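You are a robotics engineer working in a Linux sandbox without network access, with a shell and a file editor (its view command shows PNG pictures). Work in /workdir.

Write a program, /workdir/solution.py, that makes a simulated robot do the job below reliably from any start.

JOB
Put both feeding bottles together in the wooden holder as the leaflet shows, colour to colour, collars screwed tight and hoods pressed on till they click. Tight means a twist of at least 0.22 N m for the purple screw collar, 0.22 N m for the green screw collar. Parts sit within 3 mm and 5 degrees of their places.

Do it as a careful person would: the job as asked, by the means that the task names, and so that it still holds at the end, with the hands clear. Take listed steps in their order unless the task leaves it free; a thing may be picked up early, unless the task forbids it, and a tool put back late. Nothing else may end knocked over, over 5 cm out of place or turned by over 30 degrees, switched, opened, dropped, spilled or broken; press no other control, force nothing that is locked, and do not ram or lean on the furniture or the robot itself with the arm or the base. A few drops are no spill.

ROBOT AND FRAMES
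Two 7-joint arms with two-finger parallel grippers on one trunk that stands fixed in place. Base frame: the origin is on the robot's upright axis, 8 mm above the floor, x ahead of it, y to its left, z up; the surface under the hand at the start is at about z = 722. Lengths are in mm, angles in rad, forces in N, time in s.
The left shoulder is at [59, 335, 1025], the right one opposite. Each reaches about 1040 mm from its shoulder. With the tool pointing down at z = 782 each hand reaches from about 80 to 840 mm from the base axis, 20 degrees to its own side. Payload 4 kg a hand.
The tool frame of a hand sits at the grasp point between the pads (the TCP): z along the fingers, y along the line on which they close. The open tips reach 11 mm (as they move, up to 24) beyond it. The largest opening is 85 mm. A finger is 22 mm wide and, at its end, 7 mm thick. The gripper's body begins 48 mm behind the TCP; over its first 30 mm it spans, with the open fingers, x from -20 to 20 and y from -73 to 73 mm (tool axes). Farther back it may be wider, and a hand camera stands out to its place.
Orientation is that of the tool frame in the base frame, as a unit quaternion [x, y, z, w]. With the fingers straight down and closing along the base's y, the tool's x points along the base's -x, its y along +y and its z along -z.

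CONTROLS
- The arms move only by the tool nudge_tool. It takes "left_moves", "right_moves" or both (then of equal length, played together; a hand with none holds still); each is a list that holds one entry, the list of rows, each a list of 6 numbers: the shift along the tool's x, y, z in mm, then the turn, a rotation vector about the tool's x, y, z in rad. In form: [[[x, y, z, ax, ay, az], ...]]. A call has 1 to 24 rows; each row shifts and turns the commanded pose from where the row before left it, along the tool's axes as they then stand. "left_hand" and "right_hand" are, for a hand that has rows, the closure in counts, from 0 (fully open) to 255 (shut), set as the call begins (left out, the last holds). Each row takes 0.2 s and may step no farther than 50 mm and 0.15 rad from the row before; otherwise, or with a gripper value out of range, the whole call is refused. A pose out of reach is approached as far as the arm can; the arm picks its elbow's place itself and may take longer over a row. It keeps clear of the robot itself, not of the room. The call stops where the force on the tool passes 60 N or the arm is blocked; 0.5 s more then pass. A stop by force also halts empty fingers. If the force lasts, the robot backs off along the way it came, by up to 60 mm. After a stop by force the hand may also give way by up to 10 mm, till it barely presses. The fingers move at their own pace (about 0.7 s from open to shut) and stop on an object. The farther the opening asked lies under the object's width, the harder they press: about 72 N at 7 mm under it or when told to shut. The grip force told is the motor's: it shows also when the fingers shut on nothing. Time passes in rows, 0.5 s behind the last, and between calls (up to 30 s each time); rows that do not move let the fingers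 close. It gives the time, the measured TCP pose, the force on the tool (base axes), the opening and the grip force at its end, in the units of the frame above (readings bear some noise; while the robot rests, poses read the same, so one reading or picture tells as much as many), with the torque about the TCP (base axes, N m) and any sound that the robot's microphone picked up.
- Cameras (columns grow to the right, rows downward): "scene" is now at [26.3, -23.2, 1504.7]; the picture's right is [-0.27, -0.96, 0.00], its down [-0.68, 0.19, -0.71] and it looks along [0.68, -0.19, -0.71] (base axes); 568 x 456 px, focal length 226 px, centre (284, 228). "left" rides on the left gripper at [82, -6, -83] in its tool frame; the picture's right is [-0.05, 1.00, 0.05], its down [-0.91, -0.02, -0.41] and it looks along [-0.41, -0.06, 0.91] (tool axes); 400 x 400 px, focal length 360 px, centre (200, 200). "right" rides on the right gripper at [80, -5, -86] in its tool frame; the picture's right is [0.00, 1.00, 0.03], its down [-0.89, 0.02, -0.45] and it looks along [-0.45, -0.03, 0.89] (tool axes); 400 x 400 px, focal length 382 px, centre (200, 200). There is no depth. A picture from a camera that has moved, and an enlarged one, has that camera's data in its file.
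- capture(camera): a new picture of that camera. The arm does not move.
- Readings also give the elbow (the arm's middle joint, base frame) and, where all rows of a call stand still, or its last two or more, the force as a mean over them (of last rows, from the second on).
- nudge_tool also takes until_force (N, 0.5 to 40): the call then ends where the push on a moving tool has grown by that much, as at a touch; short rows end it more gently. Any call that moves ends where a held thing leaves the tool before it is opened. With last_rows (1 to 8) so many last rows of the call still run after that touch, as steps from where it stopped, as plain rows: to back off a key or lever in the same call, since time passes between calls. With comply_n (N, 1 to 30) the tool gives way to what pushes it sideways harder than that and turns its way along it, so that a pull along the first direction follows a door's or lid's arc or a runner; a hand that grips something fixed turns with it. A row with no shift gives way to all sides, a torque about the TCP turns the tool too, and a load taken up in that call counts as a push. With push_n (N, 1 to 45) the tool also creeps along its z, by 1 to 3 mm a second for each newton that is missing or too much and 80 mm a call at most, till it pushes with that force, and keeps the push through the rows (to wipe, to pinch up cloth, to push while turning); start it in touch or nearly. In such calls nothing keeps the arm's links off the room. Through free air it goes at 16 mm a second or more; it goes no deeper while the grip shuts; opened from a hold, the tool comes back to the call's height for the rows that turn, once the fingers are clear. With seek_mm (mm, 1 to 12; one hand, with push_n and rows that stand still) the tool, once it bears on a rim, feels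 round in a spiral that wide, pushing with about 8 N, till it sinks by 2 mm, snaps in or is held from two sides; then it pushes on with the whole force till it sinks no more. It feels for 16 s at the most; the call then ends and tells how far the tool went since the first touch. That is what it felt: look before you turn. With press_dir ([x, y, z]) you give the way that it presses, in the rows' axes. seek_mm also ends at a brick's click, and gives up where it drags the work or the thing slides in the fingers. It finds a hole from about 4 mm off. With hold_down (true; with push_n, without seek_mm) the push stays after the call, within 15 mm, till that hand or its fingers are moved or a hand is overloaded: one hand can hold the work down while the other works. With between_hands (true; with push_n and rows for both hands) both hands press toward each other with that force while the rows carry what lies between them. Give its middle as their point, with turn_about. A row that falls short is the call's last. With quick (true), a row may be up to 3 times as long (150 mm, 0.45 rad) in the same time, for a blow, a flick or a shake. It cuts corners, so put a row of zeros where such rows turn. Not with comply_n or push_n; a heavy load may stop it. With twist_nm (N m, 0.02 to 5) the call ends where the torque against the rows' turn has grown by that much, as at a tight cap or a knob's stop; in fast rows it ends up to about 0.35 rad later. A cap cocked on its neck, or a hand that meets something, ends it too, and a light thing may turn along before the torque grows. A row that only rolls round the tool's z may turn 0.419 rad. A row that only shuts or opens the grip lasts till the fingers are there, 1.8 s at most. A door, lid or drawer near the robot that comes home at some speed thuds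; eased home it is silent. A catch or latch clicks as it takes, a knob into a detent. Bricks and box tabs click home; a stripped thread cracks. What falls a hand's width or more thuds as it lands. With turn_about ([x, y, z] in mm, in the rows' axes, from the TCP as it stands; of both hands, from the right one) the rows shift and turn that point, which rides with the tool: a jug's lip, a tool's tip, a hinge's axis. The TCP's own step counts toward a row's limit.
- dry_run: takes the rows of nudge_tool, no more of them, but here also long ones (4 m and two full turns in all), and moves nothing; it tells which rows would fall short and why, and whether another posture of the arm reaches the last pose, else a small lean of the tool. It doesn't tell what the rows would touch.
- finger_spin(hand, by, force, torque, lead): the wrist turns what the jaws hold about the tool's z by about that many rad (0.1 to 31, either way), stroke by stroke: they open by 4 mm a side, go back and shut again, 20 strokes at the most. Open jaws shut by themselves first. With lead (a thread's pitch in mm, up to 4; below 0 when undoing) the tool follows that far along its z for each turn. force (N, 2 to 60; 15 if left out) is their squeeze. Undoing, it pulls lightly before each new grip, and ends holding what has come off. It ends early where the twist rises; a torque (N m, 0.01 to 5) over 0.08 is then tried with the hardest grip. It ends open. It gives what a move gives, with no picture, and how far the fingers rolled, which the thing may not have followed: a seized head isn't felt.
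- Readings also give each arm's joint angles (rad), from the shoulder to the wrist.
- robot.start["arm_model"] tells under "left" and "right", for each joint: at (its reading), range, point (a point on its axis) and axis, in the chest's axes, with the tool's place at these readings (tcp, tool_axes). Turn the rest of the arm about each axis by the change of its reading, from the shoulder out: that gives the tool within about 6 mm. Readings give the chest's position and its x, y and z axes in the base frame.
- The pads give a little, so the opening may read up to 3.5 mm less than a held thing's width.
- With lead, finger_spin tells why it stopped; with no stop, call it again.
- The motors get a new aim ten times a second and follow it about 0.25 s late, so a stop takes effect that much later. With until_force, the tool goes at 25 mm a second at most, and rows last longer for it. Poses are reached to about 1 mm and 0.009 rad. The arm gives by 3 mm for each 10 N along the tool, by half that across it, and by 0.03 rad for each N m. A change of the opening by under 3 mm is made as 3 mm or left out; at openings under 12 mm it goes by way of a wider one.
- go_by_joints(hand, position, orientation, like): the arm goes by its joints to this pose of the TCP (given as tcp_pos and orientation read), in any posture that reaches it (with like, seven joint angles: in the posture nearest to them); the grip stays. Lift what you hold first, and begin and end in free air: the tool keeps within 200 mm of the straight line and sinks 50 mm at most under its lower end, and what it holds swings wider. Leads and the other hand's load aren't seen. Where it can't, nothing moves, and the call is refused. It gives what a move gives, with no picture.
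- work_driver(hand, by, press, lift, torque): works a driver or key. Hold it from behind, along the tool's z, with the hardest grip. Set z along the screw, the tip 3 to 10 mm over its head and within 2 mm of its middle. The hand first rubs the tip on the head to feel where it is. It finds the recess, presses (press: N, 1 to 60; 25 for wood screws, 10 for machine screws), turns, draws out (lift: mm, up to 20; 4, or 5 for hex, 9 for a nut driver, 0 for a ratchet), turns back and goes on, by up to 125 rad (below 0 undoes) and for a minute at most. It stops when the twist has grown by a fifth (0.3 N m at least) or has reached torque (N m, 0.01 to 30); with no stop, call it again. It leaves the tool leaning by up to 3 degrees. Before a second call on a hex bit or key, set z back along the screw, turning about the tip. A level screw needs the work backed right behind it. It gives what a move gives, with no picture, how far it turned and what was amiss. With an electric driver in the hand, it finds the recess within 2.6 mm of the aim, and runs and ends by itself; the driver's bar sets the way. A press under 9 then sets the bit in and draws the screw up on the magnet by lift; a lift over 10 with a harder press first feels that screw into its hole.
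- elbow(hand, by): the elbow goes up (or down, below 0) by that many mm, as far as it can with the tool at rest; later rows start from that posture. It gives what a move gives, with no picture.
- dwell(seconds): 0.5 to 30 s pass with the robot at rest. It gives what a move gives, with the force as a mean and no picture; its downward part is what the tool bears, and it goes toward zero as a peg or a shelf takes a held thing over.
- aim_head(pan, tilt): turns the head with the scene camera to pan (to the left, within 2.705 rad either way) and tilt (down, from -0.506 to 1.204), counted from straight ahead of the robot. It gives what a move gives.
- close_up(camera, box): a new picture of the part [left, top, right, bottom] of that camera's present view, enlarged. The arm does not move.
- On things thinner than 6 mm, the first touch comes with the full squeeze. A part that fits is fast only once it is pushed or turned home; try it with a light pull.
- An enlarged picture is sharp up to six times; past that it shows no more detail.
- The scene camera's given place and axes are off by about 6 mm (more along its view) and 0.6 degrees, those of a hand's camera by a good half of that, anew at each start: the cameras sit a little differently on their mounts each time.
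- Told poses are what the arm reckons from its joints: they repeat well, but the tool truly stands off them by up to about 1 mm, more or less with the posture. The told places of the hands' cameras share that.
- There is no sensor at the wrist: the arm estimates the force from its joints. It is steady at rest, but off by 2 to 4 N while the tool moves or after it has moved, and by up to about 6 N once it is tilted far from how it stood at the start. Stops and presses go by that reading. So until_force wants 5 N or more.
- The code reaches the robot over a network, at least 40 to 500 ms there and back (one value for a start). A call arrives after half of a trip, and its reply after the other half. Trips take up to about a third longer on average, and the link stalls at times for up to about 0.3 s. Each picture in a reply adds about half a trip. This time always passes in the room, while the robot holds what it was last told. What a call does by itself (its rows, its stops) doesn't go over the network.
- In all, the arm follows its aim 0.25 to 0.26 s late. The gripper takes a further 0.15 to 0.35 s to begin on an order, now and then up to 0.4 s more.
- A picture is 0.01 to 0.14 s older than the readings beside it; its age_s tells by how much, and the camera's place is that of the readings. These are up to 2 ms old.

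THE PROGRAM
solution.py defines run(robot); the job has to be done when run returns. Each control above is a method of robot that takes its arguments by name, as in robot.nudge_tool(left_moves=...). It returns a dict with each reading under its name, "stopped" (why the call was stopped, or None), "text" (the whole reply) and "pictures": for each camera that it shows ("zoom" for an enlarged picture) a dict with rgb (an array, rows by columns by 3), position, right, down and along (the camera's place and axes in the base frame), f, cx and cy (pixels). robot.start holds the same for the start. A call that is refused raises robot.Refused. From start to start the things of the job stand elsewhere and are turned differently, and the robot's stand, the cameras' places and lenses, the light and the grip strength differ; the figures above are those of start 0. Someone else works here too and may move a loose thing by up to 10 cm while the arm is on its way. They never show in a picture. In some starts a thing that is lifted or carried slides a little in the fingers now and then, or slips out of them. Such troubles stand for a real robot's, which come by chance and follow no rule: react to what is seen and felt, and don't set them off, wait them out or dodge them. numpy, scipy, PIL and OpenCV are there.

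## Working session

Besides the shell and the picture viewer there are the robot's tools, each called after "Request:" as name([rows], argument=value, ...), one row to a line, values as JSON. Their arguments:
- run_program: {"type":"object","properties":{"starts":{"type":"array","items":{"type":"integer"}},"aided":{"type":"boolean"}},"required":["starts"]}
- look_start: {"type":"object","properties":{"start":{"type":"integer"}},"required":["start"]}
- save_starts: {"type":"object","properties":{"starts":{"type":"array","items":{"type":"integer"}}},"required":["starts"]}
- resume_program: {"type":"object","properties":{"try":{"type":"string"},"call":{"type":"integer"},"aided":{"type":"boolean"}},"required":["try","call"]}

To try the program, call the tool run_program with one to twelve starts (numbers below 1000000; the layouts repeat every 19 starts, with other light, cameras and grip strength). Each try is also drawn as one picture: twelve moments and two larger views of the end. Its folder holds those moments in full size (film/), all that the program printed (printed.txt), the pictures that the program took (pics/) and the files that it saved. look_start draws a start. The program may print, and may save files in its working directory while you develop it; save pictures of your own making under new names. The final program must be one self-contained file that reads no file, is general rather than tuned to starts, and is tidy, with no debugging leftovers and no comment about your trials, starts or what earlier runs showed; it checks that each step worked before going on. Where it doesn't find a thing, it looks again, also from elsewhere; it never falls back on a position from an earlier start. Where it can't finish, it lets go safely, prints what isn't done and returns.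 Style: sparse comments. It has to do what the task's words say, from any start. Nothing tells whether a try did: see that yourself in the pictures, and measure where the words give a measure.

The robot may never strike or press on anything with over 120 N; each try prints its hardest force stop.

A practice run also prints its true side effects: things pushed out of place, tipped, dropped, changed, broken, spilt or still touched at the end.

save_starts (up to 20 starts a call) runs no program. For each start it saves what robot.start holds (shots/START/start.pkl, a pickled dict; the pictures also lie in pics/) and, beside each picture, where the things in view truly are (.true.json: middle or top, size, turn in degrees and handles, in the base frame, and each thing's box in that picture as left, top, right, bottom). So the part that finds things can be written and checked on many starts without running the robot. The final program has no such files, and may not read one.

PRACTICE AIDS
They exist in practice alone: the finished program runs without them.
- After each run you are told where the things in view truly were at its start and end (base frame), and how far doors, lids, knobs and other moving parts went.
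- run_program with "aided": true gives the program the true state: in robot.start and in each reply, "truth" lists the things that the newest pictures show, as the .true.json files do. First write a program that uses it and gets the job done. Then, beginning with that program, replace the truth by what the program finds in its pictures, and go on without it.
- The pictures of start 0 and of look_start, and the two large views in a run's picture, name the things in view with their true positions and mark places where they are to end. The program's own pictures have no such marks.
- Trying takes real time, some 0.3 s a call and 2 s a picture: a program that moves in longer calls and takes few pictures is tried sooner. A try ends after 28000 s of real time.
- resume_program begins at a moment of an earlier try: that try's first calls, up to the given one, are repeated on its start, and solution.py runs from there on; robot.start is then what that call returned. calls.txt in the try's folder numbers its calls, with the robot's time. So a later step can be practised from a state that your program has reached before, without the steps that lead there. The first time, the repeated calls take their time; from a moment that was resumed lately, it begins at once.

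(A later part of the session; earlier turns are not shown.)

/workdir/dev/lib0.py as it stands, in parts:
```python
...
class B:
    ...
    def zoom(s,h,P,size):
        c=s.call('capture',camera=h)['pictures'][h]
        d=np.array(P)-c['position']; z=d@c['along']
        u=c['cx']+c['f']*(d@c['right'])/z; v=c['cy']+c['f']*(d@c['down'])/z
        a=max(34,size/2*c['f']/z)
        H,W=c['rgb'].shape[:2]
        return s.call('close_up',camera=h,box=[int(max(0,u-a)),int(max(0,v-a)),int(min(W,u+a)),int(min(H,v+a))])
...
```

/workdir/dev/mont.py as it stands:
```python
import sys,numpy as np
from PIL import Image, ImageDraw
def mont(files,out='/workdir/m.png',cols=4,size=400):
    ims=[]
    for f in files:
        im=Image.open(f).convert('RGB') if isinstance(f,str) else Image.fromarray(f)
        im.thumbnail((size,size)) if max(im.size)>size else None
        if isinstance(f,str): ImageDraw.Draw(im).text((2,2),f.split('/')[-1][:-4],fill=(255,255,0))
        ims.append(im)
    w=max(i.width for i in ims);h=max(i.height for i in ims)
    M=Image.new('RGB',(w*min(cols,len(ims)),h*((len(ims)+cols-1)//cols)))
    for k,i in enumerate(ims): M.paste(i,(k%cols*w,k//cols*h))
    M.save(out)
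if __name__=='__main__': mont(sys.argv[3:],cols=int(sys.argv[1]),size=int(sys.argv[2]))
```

View /workdir/m.png

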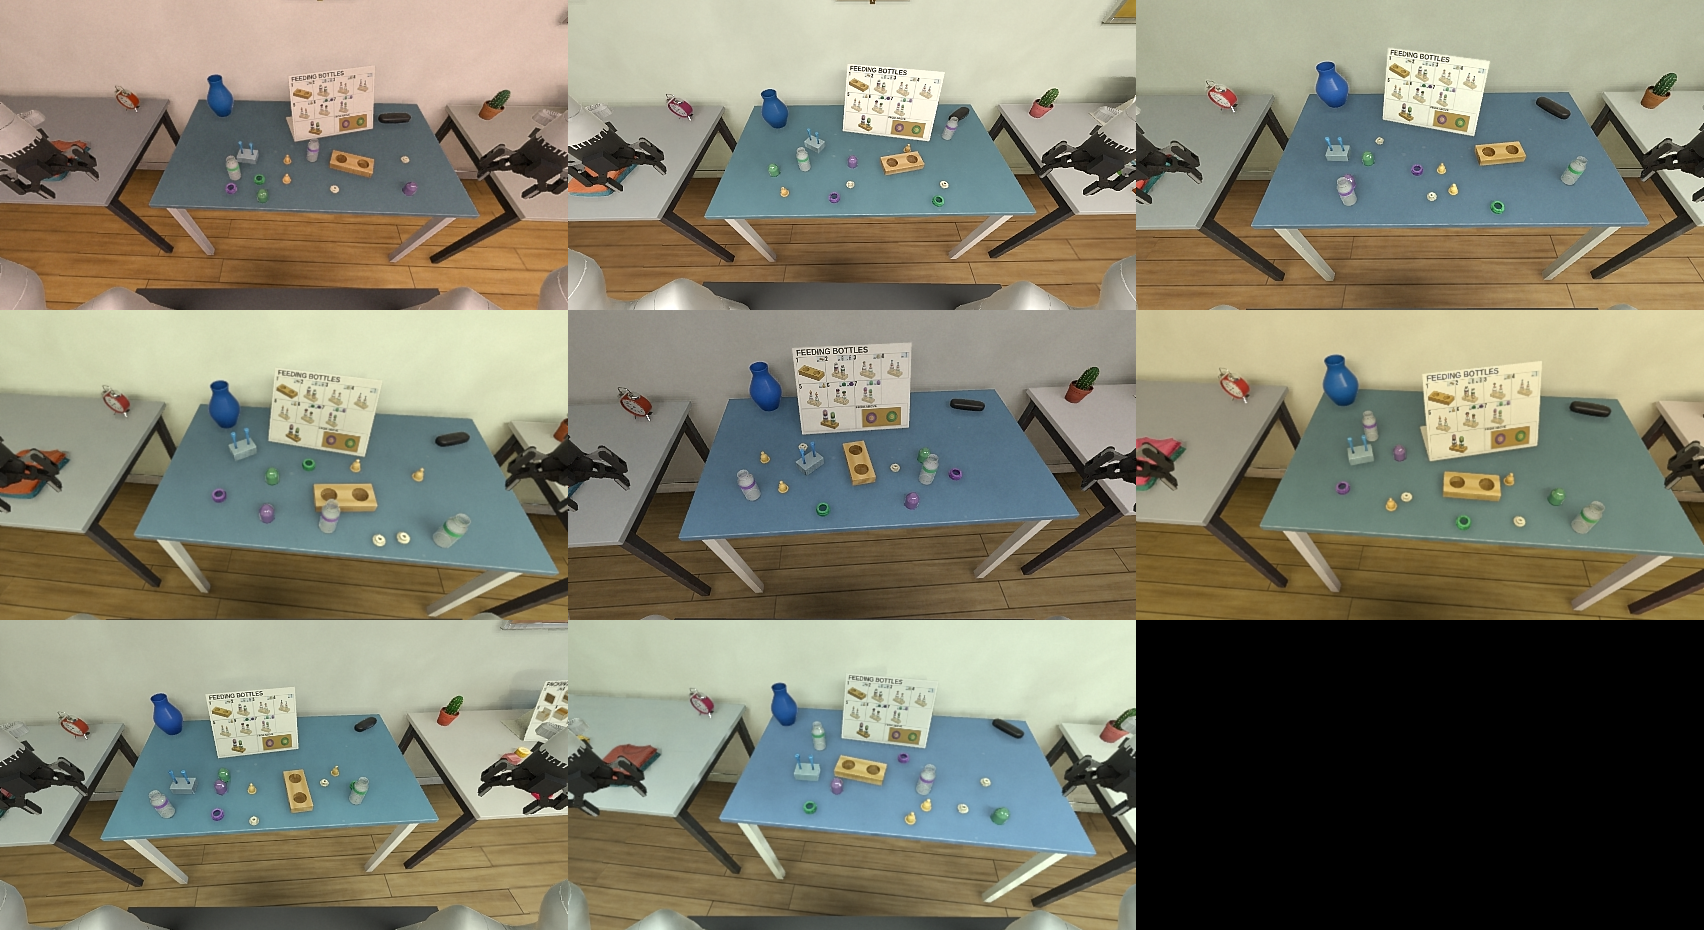

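```bash
mkdir -p /workdir/src; cd /workdir/src; cat > a_base.py <<'E'
"""Assembles two feeding bottles in their wooden holder.

The head camera maps the table. Every part is a solid of revolution, so the hand
cameras measure it by fitting its outline: on the table, in the fingers and in its
seat. Lengths are in mm; shapes are nominal and share one scale that is measured.
"""
import itertools

import cv2
import numpy as np
from scipy import ndimage
from scipy.optimize import least_squares
from scipy.spatial.transform import Rotation

UP = np.array([0.0, 0.0, 1.0])
SIDES = {"left": 1, "right": -1}
COLOURS = ("purple", "green")


class Trouble(Exception):
    """A step did not work out."""


# ---------------------------------------------------------------- geometry

def unit(v):
    return v / (np.linalg.norm(v, axis=-1, keepdims=True) + 1e-12)


def length(v):
    return float(np.linalg.norm(v))


def turn(w):
    return cv2.Rodrigues(np.asarray(w, float))[0]


def turn_of(R):
    return Rotation.from_matrix(R).as_rotvec()


def wrap(a):
    return (a + np.pi) % (2 * np.pi) - np.pi


def heading(v):
    return float(np.arctan2(v[1], v[0]))


def level(a):
    return np.array([np.cos(a), np.sin(a), 0.0])


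def angle(a, b):
    return float(np.arccos(np.clip(unit(a) @ unit(b), -1, 1)))


def swing(a, b):
    """The shortest rotation that takes direction a to direction b."""
    w = np.cross(a, b)
    if length(w) < 1e-9:
        w = np.cross(a, [0.6, 0.8, 0.01])
    return turn(unit(w) * angle(a, b))


def at_height(p, z):
    return np.array([p[0], p[1], z], float)


def tool_axes(yaw, tilt=0.0):
    """Fingers down, camera on the side `yaw`, tips leaning to that side by `tilt`."""
    return turn(UP * yaw) @ turn([0, -tilt, 0]) @ np.diag([1.0, -1.0, -1.0])


def tip_reach(opening):
    """How far the finger tips stand beyond the TCP."""
    return float(np.interp(opening, [0, 20, 35, 45, 55, 65, 75, 85], [24.3, 24.1, 23.0, 21.7, 20.0, 17.7, 14.8, 11.2]))


def counts(opening):
    widths, closures = [0, 8.8, 18.5, 35.1, 52.5, 68.4, 85.3], [255, 230, 200, 150, 100, 50, 0]
    return int(round(float(np.interp(opening, widths, closures))))

E
cat > b_shapes.py <<'E'

# ---------------------------------------------------------------- shapes

class Lathe:
    """A solid of revolution. Its (r, z) profile runs up the outside and down the inside."""

    def __init__(self, outer, inner=(), rings=(), paint=None):
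        self.profile = np.array(list(outer) + list(inner), float)
        self.outer = np.array(outer, float)
        self.rings = rings
        self.radius, self.height = self.outer.max(axis=0)
        self.paint = np.array(paint, float) if paint else self.profile
        self.solid = np.zeros((int(self.height * 8) + 3, int(self.radius * 8) + 3), np.uint8)
        cv2.fillPoly(self.solid, [np.round(self.profile * 8).astype(np.int32)], 1)
        self.solid = cv2.erode(self.solid, np.ones((3, 3), np.uint8)).astype(bool)
        self.solid[0] = False

    def hides(self, points, eye):
        """Which of the points (own frame) the solid hides from the eye."""
        way = unit(eye - points)
        middle = np.sum((UP * self.height / 2 - points) * way, axis=1)
        span = np.hypot(self.radius, self.height / 2)
        first, last = np.maximum(middle - span, 0.4), np.maximum(middle + span, 0.5)
        steps = first[:, None] + (last - first)[:, None] * np.linspace(0, 1, 70) ** 1.5
        q = points[:, None] + way[:, None] * steps[..., None]
        r = np.minimum(np.hypot(q[..., 0], q[..., 1]) * 8 + 0.5, self.solid.shape[1] - 1).astype(int)
        z = np.clip(q[..., 2] * 8 + 0.5, 0, self.solid.shape[0] - 1).astype(int)
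        return self.solid[z, r].any(axis=1)

    def edges(self, eye, gap):
        """Points and tangents of the outlines and creases that the eye (own frame) sees."""
        rho, azimuth = max(np.hypot(eye[0], eye[1]), 1e-3), heading(eye)
        corners = self.profile
        sides = np.roll(corners, -1, axis=0) - corners
        normals = unit(sides[:, ::-1] * [1, -1])
        found = []

        def circle(r, z, before, after):
            a = np.linspace(0, 2 * np.pi, max(8, int(2 * np.pi * r / gap)), endpoint=False)
            sight = np.stack([rho * np.cos(a) - r, np.full_like(a, eye[2] - z)], axis=1)
            f0, f1 = sight @ before > 0, sight @ after > 0
            sharp = before @ after < 0.75 or before is after
            a = a[(f0 != f1) | (f0 & f1 & sharp)] + azimuth
            zero = np.zeros_like(a)
            found.append(np.stack([r * np.cos(a), r * np.sin(a), z + zero, -np.sin(a), np.cos(a), zero], axis=1))

        for i, ((r, z), side, normal) in enumerate(zip(corners, sides, normals)):
            if r > 0.5:
                circle(r, z, normals[i - 1], normal)
            if abs(normal[0]) < 1e-3 or max(r, r + side[0]) < 0.5:
                continue
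            c = (r * normal[0] - normal[1] * (eye[2] - z)) / (normal[0] * rho)
            if abs(c) < 1:
                n = max(1, int(round(length(side) / gap)))
                rz = corners[i] + side * ((np.arange(n) + 0.5) / n)[:, None]
                for a in (azimuth + np.arccos(c), azimuth - np.arccos(c)):
                    lift = np.array([level(a), UP])
                    found.append(np.hstack([rz @ lift, np.tile(unit(side) @ lift, (n, 1))]))
        wall = np.array([1.0, 0.0])
        for r, z in self.rings:
            circle(r, z, wall, wall)
        found = np.vstack(found)
        found = found[~self.hides(found[:, :3], eye)]
        return found[:, :3], found[:, 3:]

    def patches(self, painted=False):
        """Quadrilaterals that cover the surface, or its coloured part."""
        rz = self.paint if painted else self.profile
        a = np.linspace(0, 2 * np.pi, 17)
        grid = np.stack([np.outer(rz[:, 0], np.cos(a)), np.outer(rz[:, 0], np.sin(a)),
                         np.outer(rz[:, 1], np.ones_like(a))], axis=-1)
        return np.stack([grid[:-1, :-1], grid[1:, :-1], grid[1:, 1:], grid[:-1, 1:]], axis=2).reshape(-1, 4, 3)

    def distance(self, q):
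        """A rough distance of points (own frame) from the solid."""
        z = np.clip(q[..., 2], 0, self.height)
        widest = np.maximum.accumulate(self.outer[::-1, 0])[::-1]
        out = np.hypot(q[..., 0], q[..., 1]) - np.interp(z - 4, self.outer[:, 1], widest)
        over = np.maximum(q[..., 2] - self.height, -q[..., 2])
        return np.hypot(np.maximum(out, 0), np.maximum(over, 0)) + np.minimum(np.maximum(out, over), 0)


class Block:
    """A block with two round holes in its top, on its x axis."""

    def __init__(self, size, pitch, bore, floor):
        self.half = np.array(size[:2]) / 2
        self.height, self.pitch, self.bore, self.floor = size[2], pitch, bore, floor
        self.radius = length(self.half)
        self.top = np.array([[*(self.half * k), self.height] for k in ((1, 1), (-1, 1), (-1, -1), (1, -1))])

    def hides(self, points, eye):
        way = eye - points
        on_top = points + way * ((self.height - points[:, 2]) / way[:, 2])[:, None]
        q = points[:, None] + (on_top - points)[:, None] * np.linspace(0.1, 1, 8)[:, None]
        return (points[:, 2] < self.height - 0.1) & (abs(q[..., :2]) < self.half).all(axis=2).any(axis=1)

    def edges(self, eye, gap):
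        points, tangents = [], []
        for a, b in zip(self.top, np.roll(self.top, -1, axis=0)):
            f = np.linspace(0.05, 0.95, int(length(b - a) / gap / 2))[:, None]
            points.append(a + (b - a) * f)
            tangents.append(unit(b - a) + 0 * f)
        a = np.linspace(0, 2 * np.pi, int(2 * np.pi * self.bore / gap), endpoint=False)
        for x in (-self.pitch, self.pitch):
            points.append(np.stack([x + self.bore * np.cos(a), self.bore * np.sin(a), self.height + 0 * a], axis=1))
            tangents.append(np.stack([-np.sin(a), np.cos(a), 0 * a], axis=1))
        return np.vstack(points), np.vstack(tangents)

    def patches(self, painted=False):
        top, foot = self.top, self.top * [1, 1, 0]
        return np.array([top] + [[top[i - 1], top[i], foot[i], foot[i - 1]] for i in range(4)])

    def distance(self, q):
        return box_distance(q, np.array([*-self.half, 0]), np.array([*self.half, self.height]))


def box_distance(q, low, high):
    d = np.maximum(low - q, q - high)
    return np.linalg.norm(np.maximum(d, 0), axis=-1) + np.minimum(d.max(axis=-1), 0)


SHAPES = {
    "holder": Block((190, 86, 36), pitch=51, bore=27.2, floor=10),
    "stand": Block((90, 60, 36), pitch=25, bore=5.7, floor=6),
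    "bottle": Lathe([(0, 0), (24.5, 0), (26, 1.5), (26, 91), (16.5, 108), (16.5, 122)],
                    [(14.8, 122), (14.8, 60), (0, 60)], rings=[(26, 68), (26, 82)], paint=[(26, 68), (26, 82)]),
    "insert": Lathe([(5, 0), (13.3, 0), (14.3, 1), (14.3, 8), (17.8, 8), (17.8, 10), (11.1, 10), (11.1, 19),
                     (10.1, 20)], [(6.5, 20), (5, 18.5)]),
    "tube": Lathe([(2, 0), (3.2, 0), (4.4, 2), (4.4, 90), (7.5, 90), (7.5, 99), (6.5, 100)], [(2, 100)]),
    "teat": Lathe([(12, 0), (17.8, 0), (17.8, 2.5), (13.6, 2.5), (13.4, 18), (11, 26), (5.5, 32), (4.3, 37),
                   (5, 41), (4, 44), (0, 46)], [(0, 30), (10, 22)]),
    "collar": Lathe([(19.5, 0), (23.1, 0), (23.1, 12), (21, 12), (21, 18), (20, 19)],
                    [(14.5, 19), (14.5, 16.5), (19.5, 16.5)]),
    "hood": Lathe([(22, 0), (24, 0), (24, 36), (21, 43), (12.5, 53), (0, 54)], [(0, 52), (22, 36)],
                  rings=[(24, 4)]),
}


class Body:
    """A shape at a place: `p` is the middle of its foot, the columns of `R` are its axes."""

    def __init__(self, kind, p, scale, R=None, colour=None):
        self.kind, self.colour, self.scale = kind, colour, scale
        self.shape = SHAPES[kind]
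        self.p = np.array(p, float)
        self.R = np.eye(3) if R is None else R
        self.score = 0.0

    @property
    def axis(self):
        return self.R[:, 2]

    @property
    def middle(self):
        return self.at(self.shape.height / 2)

    @property
    def top(self):
        return self.at(self.shape.height)

    def at(self, height):
        return self.p + self.axis * height * self.scale

    def local(self, points):
        return (points - self.p) @ self.R / self.scale

    def world(self, points):
        return points @ self.R.T * self.scale + self.p

    def posed(self, p, R=None):
        return Body(self.kind, p, self.scale, self.R if R is None else R, self.colour)

    def carried(self, p, R):
        """This body, given in a frame at (p, R), in the base frame."""
        return self.posed(p + R @ self.p, R @ self.R)

    def seen_from(self, p, R):
        return self.posed(R.T @ (self.p - p), R.T @ self.R)

    def hides(self, points, eye):
        return self.shape.hides(self.local(points), self.local(eye))

    def distance(self, points):
        return self.shape.distance(self.local(points)) * self.scale

    def edges(self, eye, gap):
        points, tangents = self.shape.edges(self.local(eye), gap)
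        return self.world(points), tangents @ self.R.T

    def hole(self, sign):
        """The middle of the floor of one of a block's holes."""
        return self.world(np.array([sign * self.shape.pitch, 0, self.shape.floor]))


class Fingers:
    """The finger pads and their links, as far as they show in a hand camera."""

    def __init__(self, p, R, opening):
        self.p, self.R, self.half, self.tip = p, R, opening / 2, tip_reach(opening)

    def hides(self, points, eye):
        q, e = (points - self.p) @ self.R, (eye - self.p) @ self.R
        hidden = np.zeros(len(q), bool)
        boxes = [([-12, self.half - 0.8, -60], [12, self.half + 9, self.tip + 1]),
                 ([-9, self.half + 7, -60], [9, self.half + 17, self.tip - 5]),
                 ([-20, self.half - 3, -90], [20, self.half + 34, self.tip - 37])]
        for (low, high), side in itertools.product(boxes, (1, -1)):
            a = q * [1, side, 1]
            way = e * [1, side, 1] - a + 1e-9
            t0, t1 = (low - a) / way, (high - a) / way
            hidden |= np.maximum(np.minimum(t0, t1).max(axis=1), 0) < np.maximum(t0, t1).min(axis=1)
        return hidden

E
cat > c_fit.py <<'E'

# ---------------------------------------------------------------- fitting outlines

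class View:
    """A picture with its camera: `eye` is its place, the rows of `axes` its right, down and along."""

    def __init__(self, rgb, eye, axes, f, centre):
        self.rgb, self.eye, self.axes, self.f = rgb, eye, axes, f
        self.centre = np.array(centre, float)
        self.size = np.array(rgb.shape[1::-1])
        self._slopes = None

    def project(self, points):
        q = (points - self.eye) @ self.axes.T
        return q[..., :2] / np.maximum(q[..., 2:], 1.0) * self.f + self.centre

    def on_plane(self, pixels, z):
        flat = (np.asarray(pixels, float) - self.centre) / self.f
        ray = np.concatenate([flat, np.ones_like(flat[..., :1])], axis=-1) @ self.axes
        return self.eye + ray * (z - self.eye[2]) / np.minimum(ray[..., 2:], -0.02)

    def mm_per_pixel(self, point):
        return max((point - self.eye) @ self.axes[2], 1.0) / self.f

    def shows(self, pixels, margin=3):
        return ((pixels >= margin) & (pixels < self.size - 1 - margin)).all(axis=-1)

    def shrunk(self, factor):
        if factor > 0.9:
            return self
        rgb = cv2.resize(self.rgb, None, fx=factor, fy=factor, interpolation=cv2.INTER_AREA)
        return View(rgb, self.eye, self.axes, self.f * factor, (self.centre + 0.5) * factor - 0.5)

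    def cropped(self, pixel, half):
        low = np.clip(pixel - half, 0, self.size - 8).astype(int)
        high = np.clip(pixel + half, low + 8, self.size).astype(int)
        return View(self.rgb[low[1]:high[1], low[0]:high[0]], self.eye, self.axes, self.f, self.centre - low)

    def contrast(self, pixels, normals):
        """Edge strength across the normals at the pixels (n, m, 2), in units of the grain."""
        if self._slopes is None:
            image = cv2.GaussianBlur(np.log(self.rgb.astype(np.float32) + 25), (0, 0), 0.9)
            grey = image.mean(axis=2, keepdims=True)
            image = grey + 1.8 * (image - grey)
            dx, dy = cv2.Scharr(image, -1, 1, 0) / 32, cv2.Scharr(image, -1, 0, 1) / 32
            grain = np.clip(np.percentile(np.sqrt((dx * dx + dy * dy).sum(axis=2)), 35), 0.005, 0.012)
            self._slopes = dx / grain, dy / grain
        where = np.ascontiguousarray(pixels, np.float32)
        dx, dy = (cv2.remap(d, where, None, cv2.INTER_LINEAR) for d in self._slopes)
        nx, ny = (normals[:, None, None, k].astype(np.float32) for k in (0, 1))
        across, along = dx * nx + dy * ny, dy * nx - dx * ny
        across, along = (np.sqrt(np.einsum("ijk,ijk->ij", d, d)) for d in (across, along))
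        return np.maximum(across - 1.3 * along, 0)

    def mask(self, body, painted=False):
        mask = np.zeros(self.rgb.shape[:2], np.uint8)
        for quad in np.round(self.project(body.world(body.shape.patches(painted))) * 4).astype(np.int32):
            cv2.fillConvexPoly(mask, quad, 1, shift=2)
        return mask > 0


def image_normals(view, points, tangents):
    return unit(view.project(points + tangents * 0.1) - view.project(points))[:, ::-1] * [1, -1]


def outline(view, body, screens=(), spacing=4.0):
    """A body's visible edges: points in space, their pixels and their normals in the picture."""
    gap = np.clip(spacing * view.mm_per_pixel(body.middle), 0.9, 5.0)
    points, tangents = body.edges(view.eye, gap)
    keep = view.shows(view.project(points))
    for screen in screens:
        keep &= ~screen.hides(points, view.eye)
    points, tangents = points[keep], tangents[keep]
    return points, view.project(points), image_normals(view, points, tangents)


def nearest_edges(view, pixels, normals, reach):
    """For each pixel, the offset along its normal of the likeliest edge, and how clear that is (0 to 1)."""
    offsets = np.arange(-np.ceil(reach) - 0.5, np.ceil(reach) + 0.6, 0.5)
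    c = view.contrast(pixels[:, None] + normals[:, None] * offsets[:, None], normals)
    before, here, after = c[:, :-2], c[:, 1:-1], c[:, 2:]
    clear = here ** 2 / (here ** 2 + 6) * ((here >= before) & (here > after))
    k = np.argmax(clear * here ** 0.15 * np.exp(-(offsets[1:-1] / reach) ** 2), axis=1)
    a, b, d, clear = (v[np.arange(len(k)), k] for v in (before, here, after, clear))
    return offsets[k + 1] + 0.25 * np.clip((a - d) / (a - 2 * b + d - 1e-6), -1, 1), clear


def slide(view, body, screens, reach):
    """The shift in pixels, up to `reach` mm, that lays the body's outline best on the picture's edges."""
    small = view.shrunk(view.mm_per_pixel(body.middle) / max(0.3, reach / 26))
    _, pixels, normals = outline(small, body, screens, 3.0)
    if len(pixels) < 10:
        return np.zeros(2)
    n = int(np.ceil(reach / small.mm_per_pixel(body.middle)))
    shifts = np.mgrid[-n:n + 1, -n:n + 1].reshape(2, -1).T
    shifts = shifts[np.hypot(*shifts.T) <= n]
    skip = len(pixels) // 160 + 1
    c = small.contrast(pixels[::skip, None] + shifts, normals[::skip])
    score = (c / (c + 5)).mean(axis=0) * (1 - 0.1 * (np.hypot(*shifts.T) / n) ** 2)
    return shifts[np.argmax(score)] * view.f / small.f


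def freedom(shift, tilt=(0, 0, 0), R=np.eye(3)):
    """How far a fit may move a body: expected errors along and about the columns of R."""
    return np.kron(np.eye(2), R) * np.array([*shift, *tilt], float)


def fit(view, guess, free, screens=(), search=0.0, reach=2.0, pivot=None):
    """The body near `guess` whose outline matches the picture; its score is the share that does."""
    pivot = guess.middle if pivot is None else pivot

    def posed(x):
        d = free @ x
        R = turn(d[3:])
        return guess.posed(pivot + d[:3] + R @ (guess.p - pivot), R @ guess.R)

    def flow(points, x):
        arm = points - pivot - (free @ x)[:3]
        moves = free[:3].T[:, None] + np.cross(free[3:].T[:, None], arm)
        return (view.project(points + moves * 1e-3) - view.project(points)) * 1e3

    x = np.zeros(6)
    if search:
        J = flow(guess.middle[None], x)[:, 0].T
        x = J.T @ np.linalg.solve(J @ J.T + 0.01 * np.eye(2), slide(view, guess, screens, search))
    fine = view.mm_per_pixel(guess.middle)
    tolerance = max(0.22, 0.9 * fine)
    for span in np.geomspace(max(reach, 2.5 * fine), 2 * tolerance, 6):
        points, pixels, normals = outline(view, posed(x), screens)
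        if len(points) < 12:
            return posed(x)
        offset, clear = nearest_edges(view, pixels, normals, span / fine)
        J = (flow(points, x) * normals).sum(axis=2).T * fine
        step = np.zeros(6)
        for spread in (span, span / 2, span / 3):
            w = clear / (1 + ((offset * fine - J @ step) / spread) ** 2) ** 2
            w *= min(1, 60 / len(w)) / tolerance ** 2
            step = np.linalg.solve((J.T * w) @ J + np.eye(6), (J.T * w) @ offset * fine - x)
        x = x + step
    body = posed(x)
    body.score = float(np.mean(clear * np.exp(-0.5 * ((offset * fine - J @ step) / tolerance) ** 2)))
    return body

E
cd ../dev; cat > build.sh <<'E'
#!/bin/bash
cd /workdir; cat src/[a-z]_*.py > dev/sol.py
E
chmod +x build.sh; ./build.sh; cat > vt.py <<'E'
from sol import *
import json,pickle,glob
from PIL import Image
from mont import mont
np.set_printoptions(precision=2,suppress=True,linewidth=170)
def mk(c,rgb=None):
    A=np.array([c['right'],c['down'],c['along']]); u,_,vt=np.linalg.svd(A)
    return View(c['rgb'] if rgb is None else rgb,np.array(c['position'],float),u@vt,c['f'],[c['cx']-.5,c['cy']-.5])
def load(f):
    f=glob.glob('/workdir/runs/'+f.split('/')[0]+'*/pics/'+f.split('/')[1]+'*.png')[0]
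    return mk(json.load(open(f[:-3]+'json')),np.array(Image.open(f).convert('RGB')))
def draw(v,bodies,screens=(),k=1,txt=None,col=(255,0,0)):
    im=cv2.resize(v.rgb,None,fx=k,fy=k,interpolation=cv2.INTER_CUBIC)
    for b in bodies:
        for u in outline(v,b,screens)[1]:
            x,y=np.round((u+.5)*k-.5).astype(int); im[y,x]=col
    if txt: cv2.putText(im,txt,(2,12),0,.4,(255,255,0))
    return im
def resid(v,b,screens=(),reach=1.2):
    "per profile feature: signed radial residual etc"
    P,px,n=outline(v,b,screens); f=v.mm_per_pixel(b.middle); o,c=nearest_edges(v,px,n,reach/f); return b.local(P),px+n*o[:,None],n,c
def section(v,b,k=10,pad=3):
    "resample the picture on the plane through the axis"
    side=unit(np.cross(b.axis,v.eye-b.p)); R=b.shape.radius+pad; H=b.shape.height+pad
    r,z=np.meshgrid(np.arange(-R,R,1/k),np.arange(H,-pad,-1/k))
    uv=v.project(b.p+b.scale*(r[...,None]*side+z[...,None]*b.axis)).astype(np.float32)
    im=cv2.remap(v.rgb,uv,None,cv2.INTER_CUBIC)
    for sg in(1,-1):
        pts=np.c_[(sg*b.shape.outer[:,0]+R)*k,(H-b.shape.outer[:,1])*k]
        if sg>0: cv2.polylines(im,[np.round(pts).astype(np.int32)],False,(255,0,0))
    for zz in range(0,int(H),5): im[int((H-zz)*k),:6 if zz%10 else 14]=(255,255,0)
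    return im
E
cat > t1.py <<'E'
from vt import *
s=.962; F=freedom((5,5,5),(.03,.03,0)); ims=[]
for f,kind,p in [('005/020','insert',[683.9,-150.8,993.5-28.8]),('004/036','insert',[531,-200,722.5]),('004/016','teat',[582,-2,722.3]),('005/040','teat',[683.3,-150.6,981.1-29.4]),('005/061','hood',[683.6,-150.5,980.4-29.8]),('006/023','collar',[638.9,143.5,1030.6-24.8]),('004/063','collar',[535,230,722.3]),('006/062','tube',[638,144.5,1072.2-104.2])]:
    v=load(f); b=fit(v,Body(kind,p,s),F,search=8); print(kind,b.p-p,b.axis,round(b.score,2)); ims.append(draw(v,[b],k=1))
mont(ims,cols=4,size=500)
E
python3 t1.py
```

```text
insert [-0.97 -0.35  5.56] [0.   0.01 1.  ] 0.38
insert [-0.79  0.68  4.21] [-0.01  0.    1.  ] 0.68
teat [-0.37 -1.89  3.  ] [ 0.   -0.01  1.  ] 0.54
teat [-1.32 -2.69  5.26] [ 0.   -0.03  1.  ] 0.46
hood [-0.22 -5.85  1.38] [-0.    0.01  1.  ] 0.5
collar [-2.17 -5.51  2.3 ] [-0. -0.  1.] 0.83
collar [-0.76  6.03  3.5 ] [ 0.01 -0.01  1.  ] 0.61
tube [-1.71 -1.43  2.63] [-0.01 -0.    1.  ] 0.47
```

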